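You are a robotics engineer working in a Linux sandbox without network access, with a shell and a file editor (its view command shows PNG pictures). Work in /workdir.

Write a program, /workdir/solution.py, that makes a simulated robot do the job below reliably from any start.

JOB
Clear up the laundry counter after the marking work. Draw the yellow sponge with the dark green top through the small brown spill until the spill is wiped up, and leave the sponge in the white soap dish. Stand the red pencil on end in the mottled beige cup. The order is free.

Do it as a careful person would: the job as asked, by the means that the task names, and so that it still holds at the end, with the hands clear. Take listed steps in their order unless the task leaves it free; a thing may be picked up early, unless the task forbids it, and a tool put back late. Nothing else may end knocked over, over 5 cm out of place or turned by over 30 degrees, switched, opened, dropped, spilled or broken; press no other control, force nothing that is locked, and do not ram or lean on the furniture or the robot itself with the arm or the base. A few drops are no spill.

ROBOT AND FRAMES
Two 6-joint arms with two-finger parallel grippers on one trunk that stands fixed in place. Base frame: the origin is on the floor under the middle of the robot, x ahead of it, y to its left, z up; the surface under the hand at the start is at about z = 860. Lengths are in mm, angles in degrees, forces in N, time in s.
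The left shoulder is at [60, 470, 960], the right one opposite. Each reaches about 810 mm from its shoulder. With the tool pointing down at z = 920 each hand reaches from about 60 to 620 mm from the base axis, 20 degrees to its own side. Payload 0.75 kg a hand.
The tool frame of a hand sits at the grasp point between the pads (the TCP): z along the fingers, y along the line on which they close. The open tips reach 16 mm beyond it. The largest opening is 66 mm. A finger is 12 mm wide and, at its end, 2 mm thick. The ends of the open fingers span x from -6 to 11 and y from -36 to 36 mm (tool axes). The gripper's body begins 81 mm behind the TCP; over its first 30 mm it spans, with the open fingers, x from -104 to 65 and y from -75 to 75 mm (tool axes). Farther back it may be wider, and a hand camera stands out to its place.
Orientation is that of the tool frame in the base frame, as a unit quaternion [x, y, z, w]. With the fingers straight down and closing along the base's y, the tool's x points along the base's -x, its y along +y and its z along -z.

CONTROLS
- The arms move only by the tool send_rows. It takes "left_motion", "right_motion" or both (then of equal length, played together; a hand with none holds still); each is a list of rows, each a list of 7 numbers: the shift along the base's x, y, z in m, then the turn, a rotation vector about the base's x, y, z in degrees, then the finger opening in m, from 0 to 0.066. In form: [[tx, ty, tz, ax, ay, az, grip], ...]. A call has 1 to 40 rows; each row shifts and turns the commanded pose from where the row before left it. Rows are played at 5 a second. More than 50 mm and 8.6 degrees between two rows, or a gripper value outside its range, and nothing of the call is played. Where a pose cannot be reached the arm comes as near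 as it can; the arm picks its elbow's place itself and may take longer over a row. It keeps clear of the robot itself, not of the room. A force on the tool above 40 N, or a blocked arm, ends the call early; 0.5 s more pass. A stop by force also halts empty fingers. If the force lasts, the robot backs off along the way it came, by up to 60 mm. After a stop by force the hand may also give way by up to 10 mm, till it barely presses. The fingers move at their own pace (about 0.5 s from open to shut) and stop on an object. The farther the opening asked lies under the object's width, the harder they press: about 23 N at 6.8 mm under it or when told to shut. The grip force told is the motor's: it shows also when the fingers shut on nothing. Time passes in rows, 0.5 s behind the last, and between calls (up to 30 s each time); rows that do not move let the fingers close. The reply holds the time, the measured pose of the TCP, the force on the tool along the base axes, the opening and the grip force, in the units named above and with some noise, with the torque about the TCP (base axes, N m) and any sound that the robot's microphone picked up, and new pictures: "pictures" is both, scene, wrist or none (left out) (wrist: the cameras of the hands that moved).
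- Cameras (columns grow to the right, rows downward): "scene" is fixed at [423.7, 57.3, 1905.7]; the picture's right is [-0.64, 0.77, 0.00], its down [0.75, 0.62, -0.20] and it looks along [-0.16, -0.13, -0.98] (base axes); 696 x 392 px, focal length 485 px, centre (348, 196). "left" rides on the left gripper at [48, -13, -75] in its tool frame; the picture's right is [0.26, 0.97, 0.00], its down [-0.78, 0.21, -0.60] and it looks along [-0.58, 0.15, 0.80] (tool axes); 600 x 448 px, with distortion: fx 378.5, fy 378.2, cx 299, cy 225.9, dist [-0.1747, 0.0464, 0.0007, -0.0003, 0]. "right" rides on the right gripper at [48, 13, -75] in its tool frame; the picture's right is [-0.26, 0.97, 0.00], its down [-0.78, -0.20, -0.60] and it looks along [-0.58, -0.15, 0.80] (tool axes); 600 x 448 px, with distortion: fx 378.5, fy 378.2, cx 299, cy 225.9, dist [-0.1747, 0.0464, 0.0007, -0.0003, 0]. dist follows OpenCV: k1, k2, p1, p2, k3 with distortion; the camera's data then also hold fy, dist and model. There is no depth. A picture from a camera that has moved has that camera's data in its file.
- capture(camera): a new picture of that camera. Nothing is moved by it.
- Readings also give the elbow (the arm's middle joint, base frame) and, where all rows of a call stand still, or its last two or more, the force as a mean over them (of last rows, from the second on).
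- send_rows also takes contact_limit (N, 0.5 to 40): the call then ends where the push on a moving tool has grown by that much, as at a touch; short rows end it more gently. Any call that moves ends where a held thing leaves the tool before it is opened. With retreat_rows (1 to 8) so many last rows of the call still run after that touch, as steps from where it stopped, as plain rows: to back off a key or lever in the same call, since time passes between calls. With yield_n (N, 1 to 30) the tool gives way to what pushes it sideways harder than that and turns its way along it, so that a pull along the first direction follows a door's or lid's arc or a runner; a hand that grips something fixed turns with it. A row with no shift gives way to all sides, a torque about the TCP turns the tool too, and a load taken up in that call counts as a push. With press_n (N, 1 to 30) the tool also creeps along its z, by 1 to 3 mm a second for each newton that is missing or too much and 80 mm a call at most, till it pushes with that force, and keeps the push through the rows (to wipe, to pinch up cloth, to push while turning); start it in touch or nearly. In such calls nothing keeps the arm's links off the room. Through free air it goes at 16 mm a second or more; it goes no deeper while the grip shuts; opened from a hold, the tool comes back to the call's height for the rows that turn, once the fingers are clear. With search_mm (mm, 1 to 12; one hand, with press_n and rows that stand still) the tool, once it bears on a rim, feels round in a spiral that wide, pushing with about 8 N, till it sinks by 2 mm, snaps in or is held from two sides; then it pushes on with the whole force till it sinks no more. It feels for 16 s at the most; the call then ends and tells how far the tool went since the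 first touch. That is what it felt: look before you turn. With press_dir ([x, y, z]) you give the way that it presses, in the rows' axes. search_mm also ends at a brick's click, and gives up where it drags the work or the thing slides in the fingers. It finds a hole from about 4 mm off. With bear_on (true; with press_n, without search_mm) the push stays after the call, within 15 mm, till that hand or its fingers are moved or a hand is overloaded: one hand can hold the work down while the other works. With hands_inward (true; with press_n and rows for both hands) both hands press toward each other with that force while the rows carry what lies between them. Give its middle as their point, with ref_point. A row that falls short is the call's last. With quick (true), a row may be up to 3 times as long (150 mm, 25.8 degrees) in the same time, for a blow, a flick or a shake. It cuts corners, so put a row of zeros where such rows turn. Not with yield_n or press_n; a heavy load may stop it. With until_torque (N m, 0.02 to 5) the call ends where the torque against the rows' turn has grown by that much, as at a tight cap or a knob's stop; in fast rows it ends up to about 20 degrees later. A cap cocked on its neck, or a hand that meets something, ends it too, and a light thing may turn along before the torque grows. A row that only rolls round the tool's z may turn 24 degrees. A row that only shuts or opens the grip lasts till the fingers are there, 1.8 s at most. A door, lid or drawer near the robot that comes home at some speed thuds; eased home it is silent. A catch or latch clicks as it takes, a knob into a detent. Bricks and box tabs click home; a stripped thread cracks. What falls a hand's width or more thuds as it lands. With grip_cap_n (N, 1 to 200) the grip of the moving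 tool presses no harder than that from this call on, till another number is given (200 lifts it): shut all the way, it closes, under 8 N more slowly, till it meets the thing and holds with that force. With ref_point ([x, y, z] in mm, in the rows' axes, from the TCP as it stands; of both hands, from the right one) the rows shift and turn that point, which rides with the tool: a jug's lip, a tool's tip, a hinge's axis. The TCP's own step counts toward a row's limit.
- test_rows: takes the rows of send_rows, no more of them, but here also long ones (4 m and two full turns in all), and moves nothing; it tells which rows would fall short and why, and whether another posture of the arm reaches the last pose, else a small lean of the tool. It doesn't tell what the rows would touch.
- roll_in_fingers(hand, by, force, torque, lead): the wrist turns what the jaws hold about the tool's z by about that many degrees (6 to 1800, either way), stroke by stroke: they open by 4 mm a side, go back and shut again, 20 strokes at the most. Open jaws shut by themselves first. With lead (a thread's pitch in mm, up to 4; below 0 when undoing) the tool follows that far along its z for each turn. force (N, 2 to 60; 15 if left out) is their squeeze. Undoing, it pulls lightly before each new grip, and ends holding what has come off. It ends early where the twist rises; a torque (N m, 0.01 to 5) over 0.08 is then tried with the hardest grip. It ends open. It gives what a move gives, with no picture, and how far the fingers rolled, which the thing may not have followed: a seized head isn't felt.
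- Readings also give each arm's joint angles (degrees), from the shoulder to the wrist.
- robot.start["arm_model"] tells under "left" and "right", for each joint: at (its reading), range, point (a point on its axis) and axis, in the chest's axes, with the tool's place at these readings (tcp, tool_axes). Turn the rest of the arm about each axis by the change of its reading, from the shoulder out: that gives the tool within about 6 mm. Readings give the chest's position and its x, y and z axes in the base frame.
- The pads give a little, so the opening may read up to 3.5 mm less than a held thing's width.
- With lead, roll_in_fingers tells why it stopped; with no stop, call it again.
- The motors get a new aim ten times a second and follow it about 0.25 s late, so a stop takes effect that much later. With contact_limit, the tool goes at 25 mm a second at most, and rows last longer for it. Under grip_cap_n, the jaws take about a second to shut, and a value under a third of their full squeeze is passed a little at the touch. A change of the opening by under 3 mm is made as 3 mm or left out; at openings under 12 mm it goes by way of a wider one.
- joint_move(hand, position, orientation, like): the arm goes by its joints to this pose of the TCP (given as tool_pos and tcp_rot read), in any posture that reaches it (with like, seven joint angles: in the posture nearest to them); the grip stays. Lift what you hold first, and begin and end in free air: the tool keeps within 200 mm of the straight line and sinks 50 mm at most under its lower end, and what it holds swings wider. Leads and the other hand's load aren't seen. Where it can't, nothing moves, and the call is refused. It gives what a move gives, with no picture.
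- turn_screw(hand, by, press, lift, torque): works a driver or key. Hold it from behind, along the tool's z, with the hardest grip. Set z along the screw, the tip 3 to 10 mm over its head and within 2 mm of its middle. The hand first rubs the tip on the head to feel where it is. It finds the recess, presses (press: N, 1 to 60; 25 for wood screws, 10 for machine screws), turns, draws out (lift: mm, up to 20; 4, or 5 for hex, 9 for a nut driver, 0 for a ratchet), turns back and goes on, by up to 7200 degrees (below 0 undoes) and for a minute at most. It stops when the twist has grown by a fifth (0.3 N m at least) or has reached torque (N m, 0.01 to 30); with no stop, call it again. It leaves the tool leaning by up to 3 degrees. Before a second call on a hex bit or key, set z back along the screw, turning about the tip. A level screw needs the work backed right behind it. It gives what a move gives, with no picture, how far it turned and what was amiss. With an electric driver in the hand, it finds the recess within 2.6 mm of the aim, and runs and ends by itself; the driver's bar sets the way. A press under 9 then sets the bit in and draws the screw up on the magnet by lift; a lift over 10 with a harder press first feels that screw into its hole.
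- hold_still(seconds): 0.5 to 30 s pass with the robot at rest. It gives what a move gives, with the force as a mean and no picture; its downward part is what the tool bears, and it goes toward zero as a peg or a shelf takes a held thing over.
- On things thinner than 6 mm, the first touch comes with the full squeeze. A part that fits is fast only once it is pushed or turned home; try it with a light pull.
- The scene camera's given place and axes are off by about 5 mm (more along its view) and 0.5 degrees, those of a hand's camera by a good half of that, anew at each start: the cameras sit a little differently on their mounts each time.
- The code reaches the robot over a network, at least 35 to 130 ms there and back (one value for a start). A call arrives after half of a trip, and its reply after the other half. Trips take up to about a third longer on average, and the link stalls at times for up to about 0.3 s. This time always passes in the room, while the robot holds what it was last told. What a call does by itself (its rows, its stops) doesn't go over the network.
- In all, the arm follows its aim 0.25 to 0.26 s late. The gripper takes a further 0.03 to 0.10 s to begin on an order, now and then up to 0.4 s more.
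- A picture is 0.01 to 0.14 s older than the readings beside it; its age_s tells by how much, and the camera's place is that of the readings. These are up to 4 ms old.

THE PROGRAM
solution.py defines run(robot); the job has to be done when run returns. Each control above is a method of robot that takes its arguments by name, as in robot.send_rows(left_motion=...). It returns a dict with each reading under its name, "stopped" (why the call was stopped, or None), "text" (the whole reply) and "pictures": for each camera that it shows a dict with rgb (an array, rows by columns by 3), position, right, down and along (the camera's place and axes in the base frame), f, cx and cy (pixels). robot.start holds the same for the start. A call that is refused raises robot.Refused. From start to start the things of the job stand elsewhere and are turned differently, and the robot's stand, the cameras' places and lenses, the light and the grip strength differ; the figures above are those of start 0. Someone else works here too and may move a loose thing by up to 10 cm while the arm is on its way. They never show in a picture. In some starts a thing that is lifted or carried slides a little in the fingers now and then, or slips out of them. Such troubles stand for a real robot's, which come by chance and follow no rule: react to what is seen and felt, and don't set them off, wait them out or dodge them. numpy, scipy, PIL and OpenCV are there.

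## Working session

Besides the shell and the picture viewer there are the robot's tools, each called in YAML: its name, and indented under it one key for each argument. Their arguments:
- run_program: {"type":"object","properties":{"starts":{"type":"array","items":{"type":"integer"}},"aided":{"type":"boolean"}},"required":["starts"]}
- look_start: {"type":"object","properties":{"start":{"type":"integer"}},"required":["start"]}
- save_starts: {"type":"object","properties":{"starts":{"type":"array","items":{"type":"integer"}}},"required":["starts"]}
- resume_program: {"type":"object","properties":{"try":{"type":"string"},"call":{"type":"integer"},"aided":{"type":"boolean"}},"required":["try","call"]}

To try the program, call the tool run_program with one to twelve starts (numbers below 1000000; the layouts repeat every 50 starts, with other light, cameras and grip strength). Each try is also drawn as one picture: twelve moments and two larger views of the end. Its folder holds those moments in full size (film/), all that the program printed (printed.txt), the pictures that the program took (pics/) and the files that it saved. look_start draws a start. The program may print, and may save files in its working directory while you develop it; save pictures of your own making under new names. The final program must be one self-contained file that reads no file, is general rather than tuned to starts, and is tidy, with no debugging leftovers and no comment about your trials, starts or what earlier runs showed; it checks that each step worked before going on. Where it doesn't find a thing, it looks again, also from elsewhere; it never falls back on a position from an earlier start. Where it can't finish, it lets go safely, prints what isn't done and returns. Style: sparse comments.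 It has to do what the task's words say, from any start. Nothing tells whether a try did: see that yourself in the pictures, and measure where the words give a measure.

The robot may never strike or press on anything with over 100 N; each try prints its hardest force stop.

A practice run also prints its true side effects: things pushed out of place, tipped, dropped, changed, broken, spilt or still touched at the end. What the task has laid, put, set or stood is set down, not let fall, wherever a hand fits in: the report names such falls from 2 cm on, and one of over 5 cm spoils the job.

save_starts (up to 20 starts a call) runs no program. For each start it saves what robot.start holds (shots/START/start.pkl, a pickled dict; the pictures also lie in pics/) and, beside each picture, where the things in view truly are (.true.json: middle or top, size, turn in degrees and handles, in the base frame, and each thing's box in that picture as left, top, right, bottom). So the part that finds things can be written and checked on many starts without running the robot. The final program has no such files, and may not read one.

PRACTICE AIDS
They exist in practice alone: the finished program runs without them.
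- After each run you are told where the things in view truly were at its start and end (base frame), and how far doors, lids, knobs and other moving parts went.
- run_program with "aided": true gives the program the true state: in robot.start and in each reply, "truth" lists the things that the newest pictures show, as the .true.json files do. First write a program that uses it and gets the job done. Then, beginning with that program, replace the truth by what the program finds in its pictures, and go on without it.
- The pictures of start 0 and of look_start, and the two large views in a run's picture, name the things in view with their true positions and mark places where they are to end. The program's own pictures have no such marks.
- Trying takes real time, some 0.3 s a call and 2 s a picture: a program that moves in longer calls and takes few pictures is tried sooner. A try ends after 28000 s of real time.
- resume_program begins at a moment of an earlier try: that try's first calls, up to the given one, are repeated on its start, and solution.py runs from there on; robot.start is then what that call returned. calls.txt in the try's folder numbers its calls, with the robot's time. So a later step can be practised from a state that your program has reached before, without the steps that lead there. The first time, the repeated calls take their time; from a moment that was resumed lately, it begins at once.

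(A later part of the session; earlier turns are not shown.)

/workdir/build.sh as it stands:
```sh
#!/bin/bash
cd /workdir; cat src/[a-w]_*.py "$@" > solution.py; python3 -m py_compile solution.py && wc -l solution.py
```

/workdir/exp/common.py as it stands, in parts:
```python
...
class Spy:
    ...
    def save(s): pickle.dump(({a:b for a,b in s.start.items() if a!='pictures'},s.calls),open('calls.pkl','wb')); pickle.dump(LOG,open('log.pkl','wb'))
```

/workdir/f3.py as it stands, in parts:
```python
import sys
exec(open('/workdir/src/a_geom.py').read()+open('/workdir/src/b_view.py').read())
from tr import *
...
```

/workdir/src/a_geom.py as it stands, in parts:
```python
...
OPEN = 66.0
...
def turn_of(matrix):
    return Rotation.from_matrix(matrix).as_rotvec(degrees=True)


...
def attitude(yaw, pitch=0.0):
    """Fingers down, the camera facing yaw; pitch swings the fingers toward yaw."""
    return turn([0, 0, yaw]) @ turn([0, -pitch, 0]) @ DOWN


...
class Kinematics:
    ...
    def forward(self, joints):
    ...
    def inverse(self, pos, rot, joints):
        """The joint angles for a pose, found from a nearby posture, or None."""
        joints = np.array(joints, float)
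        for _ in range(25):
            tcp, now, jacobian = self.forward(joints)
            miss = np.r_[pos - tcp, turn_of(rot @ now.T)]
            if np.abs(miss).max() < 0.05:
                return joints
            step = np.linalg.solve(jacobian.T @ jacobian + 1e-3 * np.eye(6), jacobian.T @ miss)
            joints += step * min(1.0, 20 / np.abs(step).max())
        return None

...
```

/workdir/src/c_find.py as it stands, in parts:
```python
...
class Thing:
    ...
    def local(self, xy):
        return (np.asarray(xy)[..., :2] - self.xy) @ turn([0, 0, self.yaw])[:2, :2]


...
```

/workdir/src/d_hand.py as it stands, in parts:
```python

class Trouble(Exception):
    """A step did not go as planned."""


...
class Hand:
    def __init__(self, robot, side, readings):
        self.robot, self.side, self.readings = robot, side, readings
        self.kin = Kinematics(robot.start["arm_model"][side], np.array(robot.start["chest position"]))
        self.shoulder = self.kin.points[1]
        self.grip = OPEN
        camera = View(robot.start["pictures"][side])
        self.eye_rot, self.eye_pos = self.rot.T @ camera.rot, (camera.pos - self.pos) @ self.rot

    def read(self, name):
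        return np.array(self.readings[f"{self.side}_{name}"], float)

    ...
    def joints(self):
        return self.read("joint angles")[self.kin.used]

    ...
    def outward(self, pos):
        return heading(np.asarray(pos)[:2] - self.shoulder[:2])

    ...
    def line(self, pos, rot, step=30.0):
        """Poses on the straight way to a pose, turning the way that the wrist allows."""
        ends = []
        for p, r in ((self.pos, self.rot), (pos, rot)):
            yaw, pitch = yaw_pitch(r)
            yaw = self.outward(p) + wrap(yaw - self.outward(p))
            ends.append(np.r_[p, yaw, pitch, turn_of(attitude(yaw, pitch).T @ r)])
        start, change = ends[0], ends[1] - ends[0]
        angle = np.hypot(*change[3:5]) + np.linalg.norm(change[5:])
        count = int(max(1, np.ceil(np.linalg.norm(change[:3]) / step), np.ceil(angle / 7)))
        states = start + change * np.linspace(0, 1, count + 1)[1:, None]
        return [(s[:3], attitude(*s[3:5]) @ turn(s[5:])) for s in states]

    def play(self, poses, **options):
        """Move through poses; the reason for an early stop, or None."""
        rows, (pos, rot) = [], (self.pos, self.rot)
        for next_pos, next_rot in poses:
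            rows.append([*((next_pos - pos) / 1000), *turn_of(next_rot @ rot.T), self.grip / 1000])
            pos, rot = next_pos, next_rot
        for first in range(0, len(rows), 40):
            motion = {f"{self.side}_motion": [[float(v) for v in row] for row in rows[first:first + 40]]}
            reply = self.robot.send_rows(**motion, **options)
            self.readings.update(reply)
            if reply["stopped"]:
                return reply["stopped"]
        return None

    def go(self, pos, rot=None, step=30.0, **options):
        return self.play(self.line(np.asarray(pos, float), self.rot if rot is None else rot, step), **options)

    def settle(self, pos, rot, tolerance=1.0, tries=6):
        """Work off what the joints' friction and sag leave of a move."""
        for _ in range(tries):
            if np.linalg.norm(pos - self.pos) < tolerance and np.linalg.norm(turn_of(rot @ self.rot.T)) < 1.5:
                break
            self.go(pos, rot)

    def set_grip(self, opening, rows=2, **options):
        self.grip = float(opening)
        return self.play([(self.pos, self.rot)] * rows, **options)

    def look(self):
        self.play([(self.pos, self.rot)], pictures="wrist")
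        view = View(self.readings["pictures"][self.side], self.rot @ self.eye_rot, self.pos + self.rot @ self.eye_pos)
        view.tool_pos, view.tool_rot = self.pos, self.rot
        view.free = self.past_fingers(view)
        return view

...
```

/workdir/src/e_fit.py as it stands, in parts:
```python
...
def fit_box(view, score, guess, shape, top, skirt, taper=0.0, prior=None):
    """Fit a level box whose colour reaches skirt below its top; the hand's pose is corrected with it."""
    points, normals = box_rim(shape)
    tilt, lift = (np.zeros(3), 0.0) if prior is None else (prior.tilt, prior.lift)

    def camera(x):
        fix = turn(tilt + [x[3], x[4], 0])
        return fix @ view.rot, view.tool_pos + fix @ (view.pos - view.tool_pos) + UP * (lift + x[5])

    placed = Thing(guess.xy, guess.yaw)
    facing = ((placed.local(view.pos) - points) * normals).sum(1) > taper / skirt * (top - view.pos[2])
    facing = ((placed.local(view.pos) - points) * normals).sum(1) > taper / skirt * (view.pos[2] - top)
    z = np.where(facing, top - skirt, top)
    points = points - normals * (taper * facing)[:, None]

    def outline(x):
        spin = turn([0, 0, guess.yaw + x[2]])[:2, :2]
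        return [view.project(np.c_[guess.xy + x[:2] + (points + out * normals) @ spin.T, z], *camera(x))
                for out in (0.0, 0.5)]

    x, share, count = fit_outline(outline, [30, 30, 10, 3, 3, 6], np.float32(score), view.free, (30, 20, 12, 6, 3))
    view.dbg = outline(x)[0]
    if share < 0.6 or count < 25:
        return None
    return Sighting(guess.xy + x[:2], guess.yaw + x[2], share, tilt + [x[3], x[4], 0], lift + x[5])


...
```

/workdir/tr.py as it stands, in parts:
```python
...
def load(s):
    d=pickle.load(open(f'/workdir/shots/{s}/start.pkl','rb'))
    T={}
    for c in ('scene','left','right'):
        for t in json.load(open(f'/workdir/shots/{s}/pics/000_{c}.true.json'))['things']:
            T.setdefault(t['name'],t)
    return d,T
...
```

```bash
cd /workdir && cat exp/common.py exp/e3.py exp/e4.py lib.py tr.py v.py a2.py d1.py
```

```text
import pickle
LOG=[]
def show(tag,h): print(tag,'t',h.readings['clock'],h.pos.round(1),np.round(yaw_pitch(h.rot),1),'F',h.read('ft_force'),'w',h.width,h.read('gripper_force'),flush=True)
def keep(tag,v):
    LOG.append((tag,{k:x for k,x in v.__dict__.items() if k not in('tone',)}))
def setup(robot):
    rd=dict(robot.start); L=Hand(robot,'left',rd); R=Hand(robot,'right',rd)
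    for h,s in((L,1),(R,-1)):
        vs=[View(robot.start['pictures'][h.side])]
        h.go([300,s*330,1130],attitude(-s*20,0)); vs.append(h.look())
        h.go([230,s*470,1130],attitude(-s*20,0)); vs.append(h.look())
        print(h.calibrate(vs),h.eye_pos.round(1))
    return L,R
def scene(robot): return View(robot.capture(camera='scene')['pictures']['scene'])
def truth(rd,name): return [t for t in rd.get('truth',[]) if t['name']==name]
class Spy:
    def __init__(s,r): s.r=r; s.start=r.start; s.Refused=r.Refused; s.calls=[]
    def __getattr__(s,n):
        f=getattr(s.r,n)
        def g(**k):
            o=f(**k); s.calls.append((n,k,{a:b for a,b in o.items() if a!='pictures'})); return o
        return g
    def save(s): pickle.dump(({a:b for a,b in s.start.items() if a!='pictures'},s.calls),open('calls.pkl','wb')); pickle.dump(LOG,open('log.pkl','wb'))


def run(robot):
    np.set_printoptions(precision=1,suppress=True)
    L,R=setup(robot); v=scene(robot)
    sp=find_sponge(v,region()); spill=find_spill(v,region()); dish=find_dish(v,region())
    yaw=R.outward(sp.xy)+wrap(sp.yaw-R.outward(sp.xy),180); th=35
    rot=attitude(yaw,0); R.go(at(sp.xy,1010)-20*toward(yaw),rot)
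    fit=None
    for back,pitch in((120,0),(100,15),(100,35),(70,35),(50,35),(38,35)):
        rot=attitude(yaw,pitch); goal=at(sp.xy,885)
        if fit: rot=turn(-fit.tilt)@rot; goal=goal-UP*fit.lift
        p=goal-back*attitude(yaw,pitch)[:,2]
        R.go(p,rot); R.settle(p,rot); w=R.look(); show(back,R)
        g=sp if fit else find_sponge(w,region(sp.xy))
        f=fit_sponge(w,g,fit); keep('sp',w)
        if f:
            fit=sp=f; yaw=yaw+wrap(f.yaw-yaw,180); print('  fit',f.xy,round(f.yaw,1),round(f.score,2),f.tilt,round(f.lift,1))
    rot=turn(-fit.tilt)@attitude(yaw,th); goal=at(sp.xy,885-fit.lift)
    for back in(30,22,12,0):
        R.go(goal-back*rot[:,2],rot); show(back,R); print('   err',(R.pos-goal)@rot)
    R.settle(goal,rot); keep('in',R.look()); show('in',R)
    for g in(55,48,40):
        R.set_grip(g,3); keep('g',R.look()); show(g,R)
    R.go(goal+40*UP,rot); keep('up',R.look()); show('up',R); print(truth(R.readings,'sponge'))
    c=spill.mean(0); y=R.outward(c); rot=turn(-fit.tilt)@attitude(y,th); side=toward(y+90)
    p=at(c,925)-60*side-8*toward(y); print(R.slack(p+120*side,rot))
    R.go(p,rot); R.settle(p,rot); show('over',R)
    for z in(905,895,891,888,885,882,879):
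        R.go(at(p,z-fit.lift),rot); show(z,R); 
    keep('down',R.look()); print(truth(R.readings,'sponge'))
    z=R.pos[2]
    R.go(at(p,z)+120*side,rot,step=10); show('wiped',R); keep('w',R.look()); print(truth(R.readings,'sponge'))
    R.go(R.pos+40*UP,rot); R.go(at(sp.xy,930),rot); keep('s',scene(robot)); keep('e',R.look()); show('end',R)
    pickle.dump(LOG,open('log.pkl','wb'))


def run(robot):
    robot=Spy(robot); rd=dict(robot.start); L=Hand(robot,'left',rd); R=Hand(robot,'right',rd)
    L.go([230,470,1130],attitude(0,0))
    rng=np.random.default_rng(0)
    for p,pitch in(([380,-250,1000],0),([400,-130,980],35),([520,-10,980],38)):
        R.go(p,attitude(R.outward(p),pitch))
        for j in (0,1,2,3,4,5):
            for d in(3,-3,-3,3):
                q=R.joints; dq=np.zeros(6); dq[j]=d
                a,b=R.kin.forward(q)[:2]; c,e=R.kin.forward(q+dq)[:2]
                row=[*((c-a)/3000),*(turn_of(e@b.T)/3),.066]
                rd.update(robot.send_rows(right_motion=[[float(x) for x in row]]*3))
    robot.save()
import glob,pickle,json,sys
exec(''.join(open(f).read() for f in sorted(glob.glob('/workdir/src/[a-w]_*.py'))))
from montage import montage
np.set_printoptions(precision=1,suppress=True,linewidth=200)
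def loadpic(path):
    d=json.load(open(path.replace('.png','.json'))); d['rgb']=cv2.imread(path)[...,::-1].copy(); return d
def views(run):
    out=[]
    for tag,d in pickle.load(open(glob.glob(f'/workdir/runs/{run}*/log.pkl')[0],'rb')):
        v=View.__new__(View); v.__dict__.update(d); v.tone=tones(v.rgb); v.tag=tag; out.append(v)
    return out
import json,pickle,numpy as np,os
def load(s):
    d=pickle.load(open(f'/workdir/shots/{s}/start.pkl','rb'))
    T={}
    for c in ('scene','left','right'):
        for t in json.load(open(f'/workdir/shots/{s}/pics/000_{c}.true.json'))['things']:
            T.setdefault(t['name'],t)
    return d,T
STARTS=sorted(int(s) for s in os.listdir('/workdir/shots'))
if __name__=='__main__':
  for s in STARTS:
    d,T=load(s)
    o=f"{s:2d} "
    sp=T.get('sponge')
    if sp:
        c=np.array(sp['corners']); e=c[1]-c[0]; e2=c[2]-c[1]
        o+=f"sp {sp['centre']} {np.linalg.norm(e):.0f}x{np.linalg.norm(e2):.0f} y{np.degrees(np.arctan2(e[1],e[0]))%180:.0f} t{sp['top_z']} | "
    for n in ('soap dish','eye pencil','brush cup'):
        t=T.get(n)
        o+= f"{n[:4]} {[int(x) for x in t['centre']]} {[int(x) for x in t['size']]} y{t['yaw']:.0f} | " if t else 'none | '
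    u=T.get('ultrasonic cleaner')
    if u: o+=f"us {u['centre']} {u['yaw']}"
    print(o)
  for s in STARTS:
    d,T=load(s); p=d['pictures']['scene']
    print(s,d['left_tool_pos'],d['right_tool_pos'],d['chest position'],p['position'],p['along'],p['f'],p['rgb'].shape, d['pictures']['left']['f'], d['arm_model']['left']['point'][1], set(T)-{'sponge','soap dish','eye pencil','brush cup','ultrasonic cleaner','ultrasonic cleaner lid','ultrasonic cleaner start button'})
from lib import *
run=sys.argv[1]; log=pickle.load(open(glob.glob(f'runs/{run}*/log.pkl')[0],'rb'))
sel=eval(sys.argv[4]) if len(sys.argv)>4 else range(len(log))
ims=[];L=[]
for k in sel:
    tag,d=log[k]; im=d['rgb'][...,::-1].copy()
    cs=cv2.findContours(np.uint8(d['free']<.5),cv2.RETR_LIST,cv2.CHAIN_APPROX_NONE)[0]; cv2.drawContours(im,cs,-1,(255,128,0),1)
    for u in d.get('dbg',[]): cv2.circle(im,tuple(np.int32(u*16)),24,(255,0,255),-1,16,4)
    ims.append(im); L.append(f'{k} {tag}')
montage(ims,'tmp/m.png',int(sys.argv[2]),float(sys.argv[3]),L)
from lib import *
np.set_printoptions(precision=2)
def trace(run,side='right'):
    st,calls=pickle.load(open(glob.glob(f'/workdir/runs/{run}*/calls.pkl')[0],'rb'))
    K=Kinematics(st['arm_model'][side],np.array([0,0,960.]))
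    p=np.array(st[side+'_tool_pos']); R=Rotation.from_quat(st[side+'_tcp_rot']).as_matrix(); out=[]
    for n,k,r in calls:
        if side+'_motion' not in k: continue
        for w in k[side+'_motion']: p=p+np.array(w[:3])*1000; R=turn(w[3:6])@R
        qm=np.array(r[side+'_joint angles'])[K.used]; pm=np.array(r[side+'_tool_pos'])
        qm=K.inverse(pm,Rotation.from_quat(r[side+'_tcp_rot']).as_matrix(),qm)
        out.append((qm,K.inverse(p,R,qm),pm,p.copy(),[x for x in r if 'reach' in x],r))
    return out
if __name__=='__main__':
  for run in('006_start3','006_start8'):
    T=trace(run)
    for b in range(3):
        B=T[25*b:25*b+25]; print(run,B[0][0],B[0][1]-B[0][0],[x[4] for x in B if x[4]])
        for j in range(6): print('   J',j+1,np.array([(B[1+4*j+i][1]-B[1+4*j+i][0])[j] for i in range(4)]),end='' if j%3<2 else '\n')
import sys,time
exec(''.join(open('/workdir/src/'+f).read() for f in('a_geom.py','b_view.py','c_find.py')))
from tr import *
np.set_printoptions(precision=0,suppress=True,linewidth=200)
for s in STARTS:
    d,T=load(s); v=View(d['pictures']['scene']); o=f'{s:2d}'; t0=time.time()
    for f,n in((find_sponge,'sponge'),(find_dish,'soap dish'),(find_pencil,'eye pencil'),(find_cup,'brush cup')):
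        r=f(v,region())
        o+=' | '+(f"{r.score:.2f} {r.xy[0]-T[n]['centre'][0]:4.0f}{r.xy[1]-T[n]['centre'][1]:4.0f}"+(f" y{wrap(r.yaw-T[n]['yaw'],90):3.0f}" if n in('soap dish','eye pencil') else '') if r else 'NONE')
    p=find_spill(v,region()); print(o,'|',None if p is None else (p.mean(0),len(p)*4,np.ptp(p,axis=0)),f'{time.time()-t0:.1f}s')
```

View /workdir/start0/pics/000_scene.png

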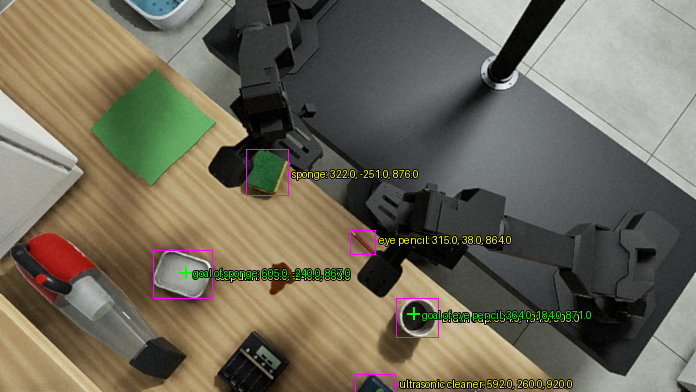

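```bash
cd /workdir && python3 tr.py | head -40 && ls runs/* && cat runs/005*/printed.txt | tail -50
```

```text
 0 sp [322.0, -251.0, 876.0] 90x60 y21 t892.0 | soap [605, -240, 868] [110, 80, 16] y112 | eye  [315, 38, 864] [9, 130, 9] y175 | brus [364, 184, 905] [72, 70, 90] y58 | us [592.0, 260.0, 920.0] -90.0
 1 sp [396.0, -84.0, 876.0] 60x89 y72 t892.0 | soap [549, -108, 868] [110, 80, 16] y129 | eye  [455, 183, 864] [9, 130, 9] y-178 | brus [536, 174, 905] [72, 70, 90] y120 | 
 2 sp [364.0, -131.0, 876.0] 60x90 y7 t892.0 | soap [601, -198, 868] [110, 80, 16] y-21 | eye  [314, 135, 864] [9, 130, 9] y-14 | brus [404, 377, 905] [72, 70, 90] y159 | 
 3 sp [391.0, -100.0, 876.0] 60x90 y40 t892.0 | soap [529, -221, 868] [110, 80, 16] y-105 | eye  [490, 125, 864] [9, 130, 9] y-97 | brus [394, 211, 905] [72, 70, 90] y16 | 
 4 sp [373.0, -117.0, 876.0] 90x60 y71 t892.0 | soap [583, -133, 868] [110, 80, 16] y-62 | eye  [306, 59, 864] [9, 130, 9] y-161 | brus [329, 229, 905] [72, 70, 90] y91 | 
 5 sp [410.0, -4.0, 876.0] 89x60 y67 t892.0 | soap [548, -257, 868] [110, 80, 16] y157 | eye  [381, 158, 864] [9, 130, 9] y-113 | brus [565, 187, 905] [72, 70, 90] y49 | 
 6 sp [374.0, -108.0, 876.0] 60x90 y50 t892.0 | soap [545, -167, 868] [110, 80, 16] y132 | eye  [554, 151, 864] [9, 130, 9] y170 | brus [410, 325, 905] [72, 70, 90] y-165 | us [592.0, 410.0, 920.0] -90.0
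 7 sp [403.0, -36.0, 876.0] 60x89 y54 t892.0 | soap [633, -194, 868] [110, 80, 16] y170 | eye  [374, 239, 864] [9, 130, 9] y6 | brus [551, 186, 905] [72, 70, 90] y156 | 
 8 sp [511.0, -101.0, 876.0] 90x61 y73 t892.0 | soap [602, -253, 868] [110, 80, 16] y15 | eye  [434, 99, 864] [9, 130, 9] y88 | brus [380, 189, 905] [72, 70, 90] y35 | 
 9 sp [384.0, -139.0, 876.0] 89x60 y16 t892.0 | soap [604, -171, 868] [110, 80, 16] y60 | eye  [325, 64, 864] [9, 130, 9] y-4 | brus [334, 213, 905] [72, 70, 90] y112 | 
10 sp [449.0, -217.0, 876.0] 89x60 y41 t892.0 | soap [574, -246, 868] [110, 80, 16] y-76 | eye  [377, 57, 864] [9, 130, 9] y-163 | brus [428, 185, 905] [72, 70, 90] y113 | 
11 sp [523.0, -86.0, 876.0] 89x60 y10 t892.0 | soap [589, -214, 868] [110, 80, 16] y-24 | eye  [433, 217, 864] [9, 130, 9] y172 | brus [499, 197, 905] [72, 70, 90] y5 | 
12 sp [378.0, -141.0, 876.0] 62x91 y62 t892.0 | soap [595, -360, 868] [110, 80, 16] y-141 | eye  [353, 46, 864] [9, 130, 9] y22 | brus [367, 225, 905] [72, 70, 90] y-106 | 
13 sp [342.0, -104.0, 876.0] 61x90 y73 t892.0 | soap [482, -234, 868] [110, 80, 16] y142 | eye  [343, 38, 864] [9, 130, 9] y-119 | brus [536, 199, 905] [72, 70, 90] y1 | 
14 sp [335.0, -81.0, 876.0] 90x60 y61 t892.0 | soap [464, -96, 868] [110, 80, 16] y-10 | eye  [344, 193, 864] [9, 130, 9] y-61 | brus [505, 179, 905] [72, 70, 90] y-130 | 
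15 sp [309.0, -44.0, 876.0] 66x93 y7 t892.0 | soap [610, -244, 868] [110, 80, 16] y-95 | eye  [435, 128, 864] [9, 130, 9] y-125 | brus [329, 255, 905] [72, 70, 90] y-91 | 
16 sp [384.0, -56.0, 876.0] 59x90 y33 t892.0 | soap [573, -92, 868] [110, 80, 16] y155 | eye  [379, 67, 864] [9, 130, 9] y-107 | brus [446, 364, 905] [72, 70, 90] y-145 | 
17 sp [339.0, -193.0, 876.0] 90x60 y76 t892.0 | soap [544, -196, 868] [110, 80, 16] y-171 | eye  [353, 98, 864] [9, 130, 9] y135 | brus [512, 216, 905] [72, 70, 90] y40 | 
18 sp [348.0, -151.0, 876.0] 60x90 y69 t892.0 | soap [515, -280, 868] [110, 80, 16] y-125 | eye  [343, 79, 864] [9, 130, 9] y-60 | brus [478, 100, 905] [72, 70, 90] y-43 | 
19 sp [413.0, -89.0, 876.0] 60x89 y67 t892.0 | soap [557, -218, 868] [110, 80, 16] y16 | eye  [532, 156, 864] [9, 130, 9] y10 | brus [342, 279, 905] [72, 70, 90] y73 | 
20 sp [328.0, -136.0, 876.0] 60x91 y11 t892.0 | soap [608, -174, 868] [110, 80, 16] y172 | eye  [324, 142, 864] [9, 130, 9] y15 | brus [421, 257, 905] [72, 70, 90] y-51 | 
21 sp [470.0, -88.0, 876.0] 60x90 y81 t892.0 | soap [458, -229, 868] [110, 80, 16] y12 | eye  [338, 115, 864] [9, 130, 9] y-3 | brus [382, 306, 905] [72, 70, 90] y96 | 
22 sp [325.0, -98.0, 876.0] 90x60 y19 t892.0 | soap [557, -127, 868] [110, 80, 16] y105 | eye  [376, 151, 864] [9, 130, 9] y-74 | brus [378, 280, 905] [72, 70, 90] y128 | us [592.0, 410.0, 920.0] -90.0
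23 sp [404.0, -159.0, 876.0] 89x60 y27 t892.0 | soap [541, -176, 868] [110, 80, 16] y-92 | eye  [329, 156, 864] [9, 130, 9] y124 | brus [385, 288, 905] [72, 70, 90] y140 | 
24 sp [386.0, -20.0, 876.0] 89x59 y70 t892.0 | soap [667, -138, 868] [110, 80, 16] y-26 | eye  [404, 133, 864] [9, 130, 9] y148 | brus [410, 253, 905] [72, 70, 90] y-22 | 
25 sp [496.0, -44.0, 876.0] 62x91 y5 t892.0 | soap [596, -112, 868] [110, 80, 16] y-88 | eye  [364, 77, 864] [9, 130, 9] y-180 | brus [385, 263, 905] [72, 70, 90] y65 | us [592.0, 410.0, 920.0] -90.0
26 sp [530.0, -45.0, 876.0] 89x60 y16 t892.0 | soap [385, -175, 868] [110, 80, 16] y40 | eye  [317, 123, 864] [9, 130, 9] y-11 | brus [489, 262, 905] [72, 70, 90] y144 | us [592.0, 410.0, 920.0] -90.0
27 sp [365.0, -173.0, 876.0] 90x61 y77 t892.0 | soap [525, -134, 868] [110, 80, 16] y7 | eye  [328, 94, 864] [9, 130, 9] y109 | brus [361, 279, 905] [72, 70, 90] y146 | 
28 sp [486.0, -155.0, 876.0] 61x91 y83 t892.0 | soap [643, -279, 868] [110, 80, 16] y77 | eye  [501, 163, 864] [9, 130, 9] y28 | brus [433, 276, 905] [72, 70, 90] y-94 | 
29 sp [360.0, -198.0, 876.0] 61x89 y36 t892.0 | soap [612, -156, 868] [110, 80, 16] y-84 | eye  [478, 127, 864] [9, 130, 9] y-95 | brus [449, 229, 905] [72, 70, 90] y-88 | 
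30 sp [363.0, -90.0, 876.0] 90x60 y67 t892.0 | soap [469, -124, 868] [110, 80, 16] y-87 | eye  [355, 58, 864] [9, 130, 9] y28 | brus [341, 249, 905] [72, 70, 90] y2 | 
31 sp [423.0, -159.0, 876.0] 91x62 y11 t892.0 | soap [530, -310, 868] [110, 80, 16] y-90 | eye  [298, 82, 864] [9, 130, 9] y166 | brus [428, 163, 905] [72, 70, 90] y40 | 
32 sp [398.0, -135.0, 876.0] 59x90 y70 t892.0 | soap [553, -90, 868] [110, 80, 16] y179 | eye  [393, 96, 864] [9, 130, 9] y148 | brus [474, 281, 905] [72, 70, 90] y78 | 
33 sp [381.0, -217.0, 876.0] 90x60 y82 t892.0 | soap [602, -194, 868] [110, 80, 16] y-156 | eye  [367, 97, 864] [9, 130, 9] y-13 | brus [495, 81, 905] [72, 70, 90] y-117 | 
34 sp [361.0, -14.0, 876.0] 60x90 y38 t892.0 | soap [551, -65, 868] [110, 80, 16] y51 | eye  [335, 214, 864] [9, 130, 9] y1 | brus [424, 299, 905] [72, 70, 90] y-164 | us [592.0, 410.0, 920.0] -90.0
35 sp [453.0, -164.0, 876.0] 90x62 y2 t892.0 | soap [585, -150, 868] [110, 80, 16] y-170 | eye  [438, 51, 864] [9, 130, 9] y-86 | brus [547, 127, 905] [72, 70, 90] y72 | 
36 sp [354.0, -45.0, 876.0] 89x59 y48 t892.0 | soap [436, -191, 868] [110, 80, 16] y-19 | eye  [310, 114, 864] [9, 130, 9] y22 | brus [397, 242, 905] [72, 70, 90] y62 | 
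37 sp [480.0, -183.0, 876.0] 60x90 y11 t892.0 | soap [628, -129, 868] [110, 80, 16] y70 | eye  [384, 163, 864] [9, 130, 9] y4 | brus [498, 250, 905] [72, 70, 90] y-180 | 
38 sp [402.0, -189.0, 876.0] 59x90 y12 t892.0 | soap [556, -182, 868] [110, 80, 16] y-93 | eye  [342, 84, 864] [9, 130, 9] y-46 | brus [431, 220, 905] [72, 70, 90] y-143 | 
39 sp [479.0, -171.0, 876.0] 61x90 y81 t892.0 | soap [631, -268, 868] [110, 80, 16] y177 | eye  [430, 148, 864] [9, 130, 9] y-24 | brus [482, 276, 905] [72, 70, 90] y-138 | 
runs/003_start0:
calls.txt
film
film.png
log.pkl
pics
printed.txt
solution.py

runs/004_start3:
calls.txt
film
film.png
log.pkl
pics
printed.txt
solution.py

runs/005_start3:
calls.txt
film
film.png
log.pkl
pics
printed.txt
solution.py

runs/006_start3:
calls.pkl
calls.txt
film
film.png
log.pkl
pics
printed.txt
solution.py

runs/006_start8:
calls.pkl
calls.txt
film
film.png
log.pkl
pics
printed.txt
solution.py
True [ 45.  -11.9 -68.3]
True [ 50.   12.8 -73.5]
120 t 22.5 [ 395.8  -96.4 1001. ] [-228.2   -0. ] F [ 2.2  2.8 -3.3] w 66.0 0.1
  fit [ 390.6 -103.4] 129.5 0.99 [ 0.3 -0.7  0. ] -8.4
100 t 25.9 [ 406.5 -124.2  989.5] [-230.7   15.5] F [ 8.4  7.7 -2.7] w 66.0 0.1
  fit [ 389.6 -101.4] 129.4 0.99 [1.2 0.4 0. ] -9.2
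100 t 31.6 [ 426.3 -145.   976.1] [-230.3   33.9] F [-11.2  -5.8  -1.8] w 66.0 0.1
  fit [ 394.  -104.2] 129.5 0.98 [-0.2 -0.7  0. ] -9.0
70 t 37.6 [ 420.  -134.7  949.7] [-230.4   35.5] F [-5.1 -4.3 -0.5] w 66.0 0.1
  fit [ 394.7 -104.4] 129.3 0.98 [-0.2 -1.   0. ] -7.1
50 t 42.9 [ 413.3 -125.8  933.2] [-230.6   35.7] F [-16.1  -9.4  -2.3] w 66.0 0.1
  fit [ 394.6 -104.3] 129.2 0.98 [-0.4 -1.1  0. ] -6.2
38 t 45.5 [ 407.5 -121.1  920.8] [-230.8   36.2] F [4.6 1.7 5.8] w 66.0 0.1
  fit [ 394.7 -104. ] 129.3 0.99 [-0.4 -1.5  0. ] -4.9
30 t 46.5 [ 406.1 -119.2  912.6] [-230.8   36.4] F [-15.3  -9.7   0.3] w 66.0 0.1
   err [  1.9   1.1 -29.5]
22 t 47.2 [ 404.8 -111.9  910.1] [-231.    35.9] F [4.5 1.2 6.4] w 66.0 0.0
   err [ -1.9  -2.5 -23.7]
12 t 48.0 [ 400.8 -110.3  902.2] [-230.6   36.2] F [ 3.2 -0.4  5.5] w 66.0 0.1
   err [ -0.2  -0.5 -15.1]
0 t 48.8 [ 396.5 -104.3  891.5] [-230.9   36.5] F [ 2.2 -1.9  7.9] w 66.0 0.2
   err [ 0.1 -1.2 -2.1]
in t 50.3 [ 394.8 -103.5  889.8] [-230.9   36.4] F [ 1.  -2.5  6.4] w 66.0 0.0
55 t 52.4 [ 393.9 -103.3  889.4] [-230.7   36.4] F [4.1 0.6 6.3] w 53.8 3.6
48 t 54.3 [ 394.6 -103.5  889.5] [-230.9   36.3] F [-5.7 -4.2  0.5] w 48.5 4.8
40 t 56.5 [ 395.2 -102.6  890.7] [-230.9   36.6] F [2.7 1.  2.6] w 38.8 7.3
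up t 58.8 [ 394.3 -105.4  916. ] [-230.7   36.1] F [-1.7 -1.2 -7.8] w 40.0 3.6
[{'name': 'sponge', 'centre': [388.0, -95.0, 892.0], 'corners': [[373.0, -42.0, 882.0], [335.0, -92.0, 903.0], [403.0, -148.0, 902.0], [439.0, -97.0, 885.0]], 'top_z': 925.0}]
29.395187415809147
over t 66.2 [525.  -19.5 924.6] [49.3 34.2] F [-0.4 -1.5  0.8] w 40.0 3.5
905 t 67.0 [525.8 -18.8 917.8] [49.2 35.2] F [5.6 5.1 5. ] w 40.0 3.9
895 t 67.8 [523.7 -17.6 906.7] [50.1 34.9] F [1.9 2.5 7.2] w 40.0 3.5
891 t 68.5 [524.8 -19.5 900.2] [49.3 35. ] F [3.2 3.3 8.3] w 40.0 3.2
888 t 69.3 [524.5 -19.7 895.4] [49.6 34.8] F [-2.6  0.2  8.8] w 40.2 3.6
885 t 70.1 [525.3 -18.7 890. ] [49.6 34.3] F [-16.2 -14.    6.8] w 40.2 3.8
882 t 70.8 [525.8 -18.6 889.6] [49.5 34.4] F [-6.8 -4.7 10.6] w 40.2 3.5
879 t 71.5 [527.7 -18.  888.4] [49.3 35. ] F [ 3.6  4.2 14.2] w 40.2 3.7
[{'name': 'sponge', 'centre': [532.0, -8.0, 881.0], 'corners': [[526.0, 45.0, 886.0], [483.0, -31.0, 886.0], [542.0, -58.0, 877.0], [583.0, 13.0, 881.0]], 'top_z': 911.0}]
wiped t 75.5 [456.1  39.5 887.1] [48.1 34.9] F [  0.  -15.9   9.2] w 40.2 4.5
[{'name': 'sponge', 'centre': [469.0, 43.0, 876.0], 'corners': [[463.0, 96.0, 889.0], [422.0, 17.0, 888.0], [479.0, -9.0, 872.0], [519.0, 67.0, 871.0]], 'top_z': 898.0}]
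end t 80.4 [ 394.7 -101.3  927. ] [49.6 33.5] F [10.9 13.6 -2.6] w 39.0 0.1
```

```bash
cd /workdir && python3 v.py 005 4 0.6 "[0,2,5,6,7,9,10,11,12,13,14]"
```

```text
(no output)
```

View /workdir/tmp/m.png

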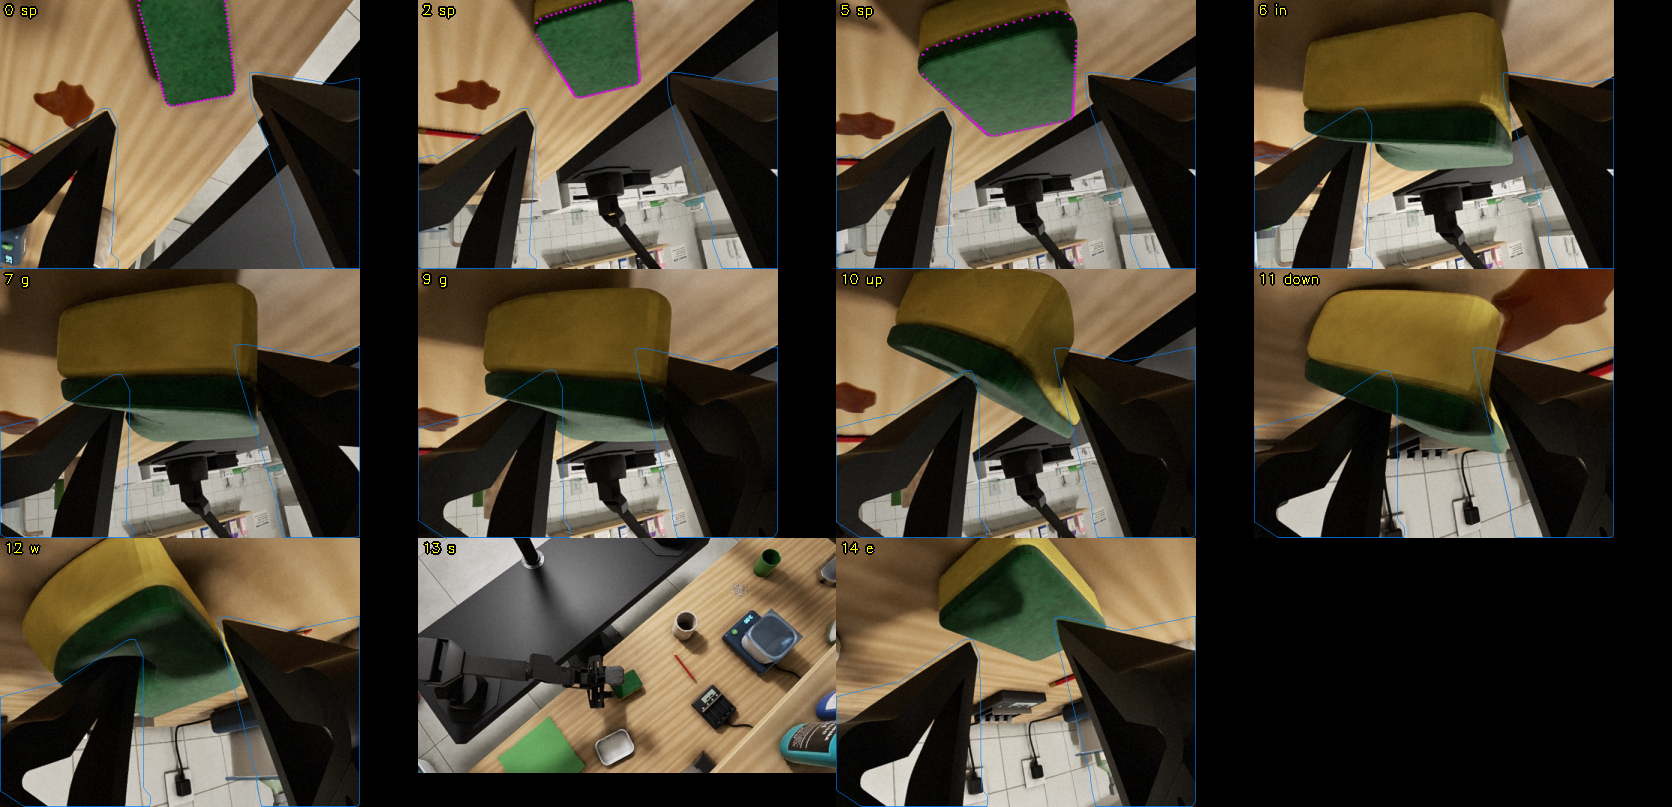

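```bash
cd /workdir && python3 a2.py; python3 - <<'E'
from tr import *
d,T=load(3); print(T['sponge']); print(T['soap dish']); print(T['eye pencil']); print(T['brush cup']); print(d['arm_model']['right'])
E
sed -n 1,12p runs/006_start3/calls.txt
```

```text
006_start3 [34.11  5.68 93.56  0.87 80.9  -0.62] [ 0.38  0.81 -0.09 -0.76 -0.71  0.42] []
   J 1 [1.   0.55 0.61 0.85]   J 2 [ 1.15 -1.06 -0.98  1.26]   J 3 [-0.08 -0.99 -0.58  0.32]
   J 4 [-0.73 -1.09 -1.26 -0.71]   J 5 [-0.2  -0.77 -1.09 -0.37]   J 6 [0.96 0.82 0.67 1.14]
006_start3 [ 44.9    5.6  106.4   -0.08  33.77   0.37] [ 0.76  0.43 -0.47 -2.36 -0.82  2.46] []
   J 1 [0.71 0.47 0.3  0.96]   J 2 [ 1.36 -0.7  -1.21  1.21]   J 3 [-0.44 -0.54 -0.93 -0.26]
   J 4 [-1.87 -2.27 -2.49 -2.48]   J 5 [-0.28 -0.72 -1.02 -0.3 ]   J 6 [2.66 2.29 3.42 3.4 ]
006_start3 [45.02 36.65 59.11 -0.47 46.74  0.78] [ 0.49  1.48 -2.66 -1.46  0.54  1.35] []
   J 1 [0.58 0.3  0.43 0.5 ]   J 2 [ 0.94 -1.74 -1.94  0.73]   J 3 [-0.64 -1.67 -1.57 -0.8 ]
   J 4 [-1.36 -1.95 -1.84 -1.19]   J 5 [ 0.84 -0.32  0.22  0.81]   J 6 [1.92 1.3  0.89 1.63]
006_start8 [34.    5.77 92.65  0.71 81.18 -0.34] [ 0.52  0.69  0.77 -0.71 -1.01  0.31] []
   J 1 [0.78 0.21 0.39 0.69]   J 2 [ 0.87 -1.01 -1.34  0.83]   J 3 [-0.04 -0.84 -0.48  0.24]
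   J 4 [-0.56 -1.05 -1.15 -0.64]   J 5 [-0.25 -0.66 -0.94 -0.29]   J 6 [0.87 0.31 0.34 0.7 ]
006_start8 [ 44.68   5.74 105.6   -0.05  34.39   0.02] [ 0.81  0.14  0.24 -1.99 -1.13  2.07] []
   J 1 [0.75 0.45 0.53 0.6 ]   J 2 [ 1.05 -1.01 -1.01  1.06]   J 3 [-0.25 -0.67 -0.8  -0.22]
   J 4 [-1.78 -2.72 -2.26 -2.03]   J 5 [ 0.07 -0.7  -0.6   0.04]   J 6 [2.06 2.43 2.11 2.85]
006_start8 [44.9  37.1  58.82 -0.16 46.52  0.36] [ 0.49  0.74 -2.13 -1.43  0.67  1.48] []
   J 1 [0.54 0.15 0.29 0.69]   J 2 [ 1.1  -1.74 -1.59  0.65]   J 3 [-1.03 -1.32 -1.95 -1.69]
   J 4 [-1.44 -1.64 -1.44 -1.37]   J 5 [ 0.88 -0.15  0.01  0.82]   J 6 [1.23 0.95 1.61 1.42]
{'name': 'sponge', 'centre': [391.0, -100.0, 876.0], 'corners': [[385.0, -46.0, 863.0], [339.0, -85.0, 863.0], [397.0, -154.0, 863.0], [443.0, -115.0, 863.0]], 'top_z': 892.0, 'box': [308, 224, 347, 277]}
{'name': 'soap dish', 'centre': [529.0, -221.0, 868.0], 'size': [110.0, 80.0, 16.0], 'yaw': -105.0, 'tilt': 0, 'foot_top_z': [860.0, 876.0], 'box': [295, 319, 360, 379]}
{'name': 'eye pencil', 'centre': [490.0, 125.0, 864.0], 'size': [9.0, 130.0, 9.0], 'yaw': -97.0, 'tilt': 0, 'foot_top_z': [860.0, 869.0], 'box': [424, 189, 465, 241]}
{'name': 'brush cup', 'centre': [394.0, 211.0, 905.0], 'size': [72.0, 70.0, 90.0], 'yaw': 16.0, 'tilt': 0, 'foot_top_z': [860.0, 950.0], 'box': [424, 122, 466, 171]}
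{'at': [59.65, 14.53, 0.0, 50.1, 0.03, 116.0, 59.64], 'range': [[-175.0, 175.0], [-104.0, 70.0], [0.0, 0.0], [2.0, 178.0], [-175.0, 175.0], [-105.0, 126.0], [-175.0, 175.0]], 'point': [[60.0, -470.0, -48.1], [60.0, -470.0, 0.0], [60.0, -470.0, 0.0], [127.2, -355.3, 275.5], [218.5, -199.3, 361.1], [264.1, -121.4, 404.0], [263.5, -122.3, 299.2]], 'axis': [[0.0, 0.0, 1.0], [-0.8629, 0.5053, 0.0], [0.0, 0.0, 0.0], [-0.8629, 0.5053, 0.0], [0.4566, 0.7797, 0.4284], [-0.8631, 0.5051, 0.0005], [-0.006, -0.0092, -0.9999]], 'slides': [False, False, False, False, False, False, False], 'tcp': [263.0, -123.2, 204.2], 'tool_axes': [[-1.0, 0.0003, 0.0052], [0.0003, 1.0, -0.0092], [-0.0052, -0.0092, -0.9999]]}
1 3.0 s send_rows
2 5.1 s send_rows
3 6.3 s send_rows
4 7.4 s send_rows
5 8.5 s send_rows
6 9.7 s send_rows
7 10.8 s send_rows
8 12.1 s send_rows
9 13.2 s send_rows
10 14.4 s send_rows
11 15.6 s send_rows
12 16.7 s send_rows
```

```bash
cd /workdir && python3 - <<'E'
s=open('src/d_hand.py').read()
old=s[s.index("    def play(self"):s.index("    def go(self")]
new='''    def play(self, poses, **options):
        """Move through poses, leading each joint by its friction; the reason for an early stop, or None."""
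        for first in range(0, len(poses), 40):
            joints = before = self.joints
            pos, rot, _ = self.kin.forward(joints + self.drag * FRICTION)
            rows, drag = [], self.drag
            for pose in poses[first:first + 40]:
                last, joints = joints, self.kin.inverse(*pose, joints)
                if joints is None:
                    raise Trouble("a pose is out of reach")
                drag = np.clip(drag + 12 * (joints - last), -1, 1)
                next_pos, next_rot, _ = self.kin.forward(joints + drag * FRICTION)
                rows.append([*((next_pos - pos) / 1000), *turn_of(next_rot @ rot.T), self.grip / 1000])
                pos, rot = next_pos, next_rot
            stopped = self.send(rows, **options)
            stuck = np.abs(self.joints - before) < 0.15
            self.drag = np.clip(drag + stuck * (joints - self.joints) / FRICTION, -1, 1) * (not stopped)
            if stopped:
                return stopped
        return None

    def send(self, rows, **options):
        reply = self.robot.send_rows(**{f"{self.side}_motion": np.array(rows, float).tolist()}, **options)
        self.readings.update(reply)
        return reply["stopped"]

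    def rest(self, rows=1, **options):
        return self.send([[0, 0, 0, 0, 0, 0, self.grip / 1000]] * rows, **options)

'''
s=s.replace(old,new)
s=s.replace("return self.play([(self.pos, self.rot)] * rows, **options)","return self.rest(rows, **options)")
s=s.replace("""self.play([(self.pos, self.rot)], pictures="wrist")""","""self.rest(pictures="wrist")""")
s=s.replace("""        return self.read("joint angles")[self.kin.used]""","""        rough = self.read("joint angles")[self.kin.used]
        fine = self.kin.inverse(self.pos, self.rot, rough)
        return rough if fine is None else fine""")
s=s.replace("        self.grip = OPEN\n","        self.grip, self.drag = OPEN, np.zeros(6)\n")
s=s.replace("\n\nclass Trouble","\n\nFRICTION = np.array([0.16, 1.0, 0.3, 0.2, 0.3, 0.2])  # how far each joint trails its command\n\n\nclass Trouble")
s=s.replace("np.ceil(angle / 7)","np.ceil(angle / 6)")
open('src/d_hand.py','w').write(s)
s=open('src/e_fit.py').read()
s=s.replace("    facing = ((placed.local(view.pos) - points) * normals).sum(1) > taper / skirt * (top - view.pos[2])\n","")
open('src/e_fit.py','w').write(s)
s=open('src/a_geom.py').read()
s=s.replace("np.abs(miss).max() < 0.05","np.abs(miss).max() < 0.02")
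open('src/a_geom.py','w').write(s)
E
cat > exp/e5.py <<'E'


def run(robot):
    np.set_printoptions(precision=1,suppress=True,linewidth=200)
    robot=Spy(robot); rd=dict(robot.start); L=Hand(robot,'left',rd); R=Hand(robot,'right',rd)
    L.go([230,470,1130],attitude(0,0))
    rng=np.random.default_rng(0)
    for p,pitch,dy in(([380,-250,1000],0,0),([400,-130,960],35,60),([520,-10,960],38,0)):
        p=np.array(p,float); rot=attitude(R.outward(p)+dy,pitch)
        for k in range(3):
            R.go(p,rot); print('big',R.pos-p,turn_of(R.rot@rot.T),R.drag)
        for k in range(8):
            d=rng.normal(size=3); d*=[3,10][k%2]/np.linalg.norm(d)
            R.go(p+d,rot); print('small',d,'err',R.pos-p-d,turn_of(R.rot@rot.T),R.read('ft_force'))
    robot.save()
E
./build.sh exp/common.py exp/e5.py
```

```text
608 solution.py
```

run_program:
  starts: [3]

```text
start 3: the program ran to its end; ended at 34 s after 34 calls; force stops 0; side effects: bath sponge was laid on the spill, not wiped over it; picture: runs/007_start3/film.png
truly, at the start (base frame, mm): sponge middle [391.0, -100.0, 876.0]; soap dish middle [529.0, -221.0, 868.0], turned -105.0 degrees; eye pencil middle [490.0, 125.0, 864.0], turned -97.0 degrees; brush cup middle [394.0, 211.0, 905.0], turned 16.0 degrees; ultrasonic cleaner start button middle [521.0, 320.0, 909.0], slid to -0.0 (shut 0.0, open 4.0); ultrasonic cleaner lid middle [608.0, 360.0, 984.0], turned to -0.0 degrees (shut 0.0, open 105.0)
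truly, at the end (base frame, mm): sponge middle [391.0, -100.0, 876.0]; soap dish middle [529.0, -221.0, 868.0], turned -105.0 degrees; eye pencil middle [490.0, 125.0, 864.0], turned -97.0 degrees; brush cup middle [394.0, 211.0, 905.0], turned 16.0 degrees; battery charger middle [650.0, 100.0, 875.0], turned -90.0 degrees; battery charger spring contact middle [689.0, 68.0, 886.0], slid to -0.0 (shut 0.0, open 4.0); battery charger spring contact middle [689.0, 89.0, 886.0], slid to -0.0 (shut 0.0, open 4.0); battery charger spring contact middle [689.0, 110.0, 886.0], slid to -0.0 (shut 0.0, open 4.0); battery charger spring contact middle [689.0, 131.0, 886.0], slid to -0.0 (shut 0.0, open 4.0); ultrasonic cleaner start button middle [521.0, 320.0, 909.0], slid to -0.0 (shut 0.0, open 4.0); mixing cup middle [420.0, 600.0, 903.0], turned -90.0 degrees; hand vacuum middle [750.0, -209.0, 936.0], turned -90.0 degrees; battery charger cord middle [820.0, 135.0, 891.0]; ultrasonic cleaner lid middle [608.0, 360.0, 984.0], turned to -0.0 degrees (shut 0.0, open 105.0); ultrasonic cleaner middle [592.0, 360.0, 920.0], turned -90.0 degrees; battery charger plug middle [888.0, 140.0, 1020.0], turned -90.0 degrees
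truly, parts that move: ultrasonic cleaner start button slides from 0 (shut) to 4 (open) mm: -0 at the start, -0 to -0 on the way, -0 at the end; ultrasonic cleaner lid turns from 0 (shut) to 105 (open) degrees: -0 at the start, -0 to -0 on the way, -0 at the end; hand vacuum power button slides from 0 (shut) to 2 (open) mm: -0 at the start, -0 to -0 on the way, -0 at the end; battery charger spring contact slides from 0 (shut) to 4 (open) mm: -0 at the start, -0 to -0 on the way, -0 at the end
big [-2.7 -2.5 -1.2] [0.4 1.2 0. ] [-1.  1.  1.  1. -1. -1.]
big [ 0.1 -1.1 -1. ] [-0.2  0.3 -0.1] [ 1.  1. -1. -1. -1.  1.]
big [ 0.5  0.  -0.6] [-0.2 -0.1 -0.1] [ 1.  -1.  -0.5 -0.9 -1.   1. ]
small [ 0.6 -0.6  2.9] err [-1.3  1.3 -0.4] [0.4 0.1 0.4] [ 0.4  0.4 -8.7]
small [ 1.6 -8.2  5.5] err [0.3 0.1 1. ] [-0.  -0.4  0. ] [13.8 11.9  1.5]
small [ 2.2  1.6 -1.2] err [-0.4 -0.8  0. ] [ 0.2  0.1 -0.2] [-12.2  -9.3  -4. ]
small [-9.  -4.4  0.3] err [2.5 1.1 0.4] [ 0.  -0.1 -0.3] [14.6  9.1  3. ]
small [-2.6 -0.2 -1.4] err [-2.8 -1.2 -1. ] [-0.5 -0.   0.3] [-11.5  -9.3  -4.4]
small [-7.6 -5.6 -3.3] err [1.8 1.7 0.9] [ 0.2  0.1 -0.1] [13.9 11.7  3.4]
small [ 1.1  2.8 -0.3] err [-1.8 -2.4 -0.2] [ 0.   0.  -0.2] [-11.6  -9.6  -5.3]
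small [ 8.8 -4.3  2.3] err [ 1.1  1.1 -1.1] [-0.2  0.2  0.4] [-13.8  -9.   -6.6]
big [-1.5 -1.7 -1.8] [0.4 1.9 0.1] [-1.  1. -1.  1.  1. -1.]
big [ 2.3  1.8 -3.5] [-0.   0.1 -0.2] [ 1.  -1.   0.8 -1.  -1.   1. ]
big [-0.9 -0.1  0.9] [-0.1  0.1  0.4] [ 0.3 -1.   1.  -1.   1.   1. ]
small [ 2.3  0.2 -1.9] err [1.  1.1 4.2] [ 0.6 -0.8 -0.2] [-5.3 -3.7  2.5]
small [-8.8 -4.3  2.1] err [ 0.2  0.4 -2.4] [-0.1  0.5 -0.4] [16.6 10.  -0.8]
small [-2.9 -0.6 -0.5] err [-2.5 -1.5  0.6] [-0.4  0.1  0.4] [-14.1  -9.5  -2.1]
small [7.9 3.1 5.2] err [-0.8 -0.5 -2.4] [-0.1  0.   0. ] [-15.1  -8.6  -3. ]
small [-1.9 -0.4  2.3] err [4.  1.9 0.3] [0.5 0.1 0. ] [17.5  9.7 -0.2]
small [ 6.  -5.1  6.1] err [-1.4 -0.9 -1.1] [-0.2  0.2 -0.1] [-0.2  1.7 -9.1]
small [2.6 1.5 0.5] err [0.9 0.7 3.7] [ 0.2 -0.4 -0.1] [-5.1 -4.4  2.4]
small [-1.3  5.9  8. ] err [-1.  -1.1 -4.5] [-0.6  0.4 -0.2] [ 3.2  1.9 -6.7]
big [-1.5 -0.9 -3.3] [-2.  -0.6  0.2] [ 1.  1. -1. -1.  1.  1.]
big [ 0.7  1.4 -1.8] [-0.5  0.  -0. ] [-1. -1.  1.  1. -1. -1.]
big [ 1.1  1.7 -2.9] [ 0.2  0.2 -0.3] [-1. -1.  1.  1. -1. -1.]
small [2.4 1.7 0.5] err [-1.5 -0.3 -3.4] [-0.2  0.   0.2] [-3.6 -2.6 -5.5]
small [-8.8 -0.   4.8] err [3.1 0.  4.1] [ 0.2 -0.1 -0.3] [21.  20.1  0.9]
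small [-2.7  0.8  0.9] err [-2.1 -0.2  7.3] [ 0.7 -0.6  0.3] [-2.9 -2.5  1.5]
small [ 4.6 -7.8 -4.3] err [-0.2 -0.8  4. ] [ 0.3 -0.3 -0.1] [-3.2 -1.9  2.9]
small [-0.6 -1.6  2.4] err [-1.7 -3.4 -7. ] [-1.   0.5 -0.1] [-17.4 -18.2  -3.5]
small [-7.6  5.1 -4. ] err [ 0.   1.1 -0. ] [ 0.3  0.2 -0.1] [ -9.8 -10.6  -0.2]
small [2.2 1.8 0.9] err [-1.1  0.6 -0.6] [-0.2 -0.1  0.1] [-18.4 -18.4  -3.3]
small [-9.5  0.2  3. ] err [ 2.7  0.5 -6.5] [-0.4  0.2 -0.1] [19.7 20.8  0.9]
```

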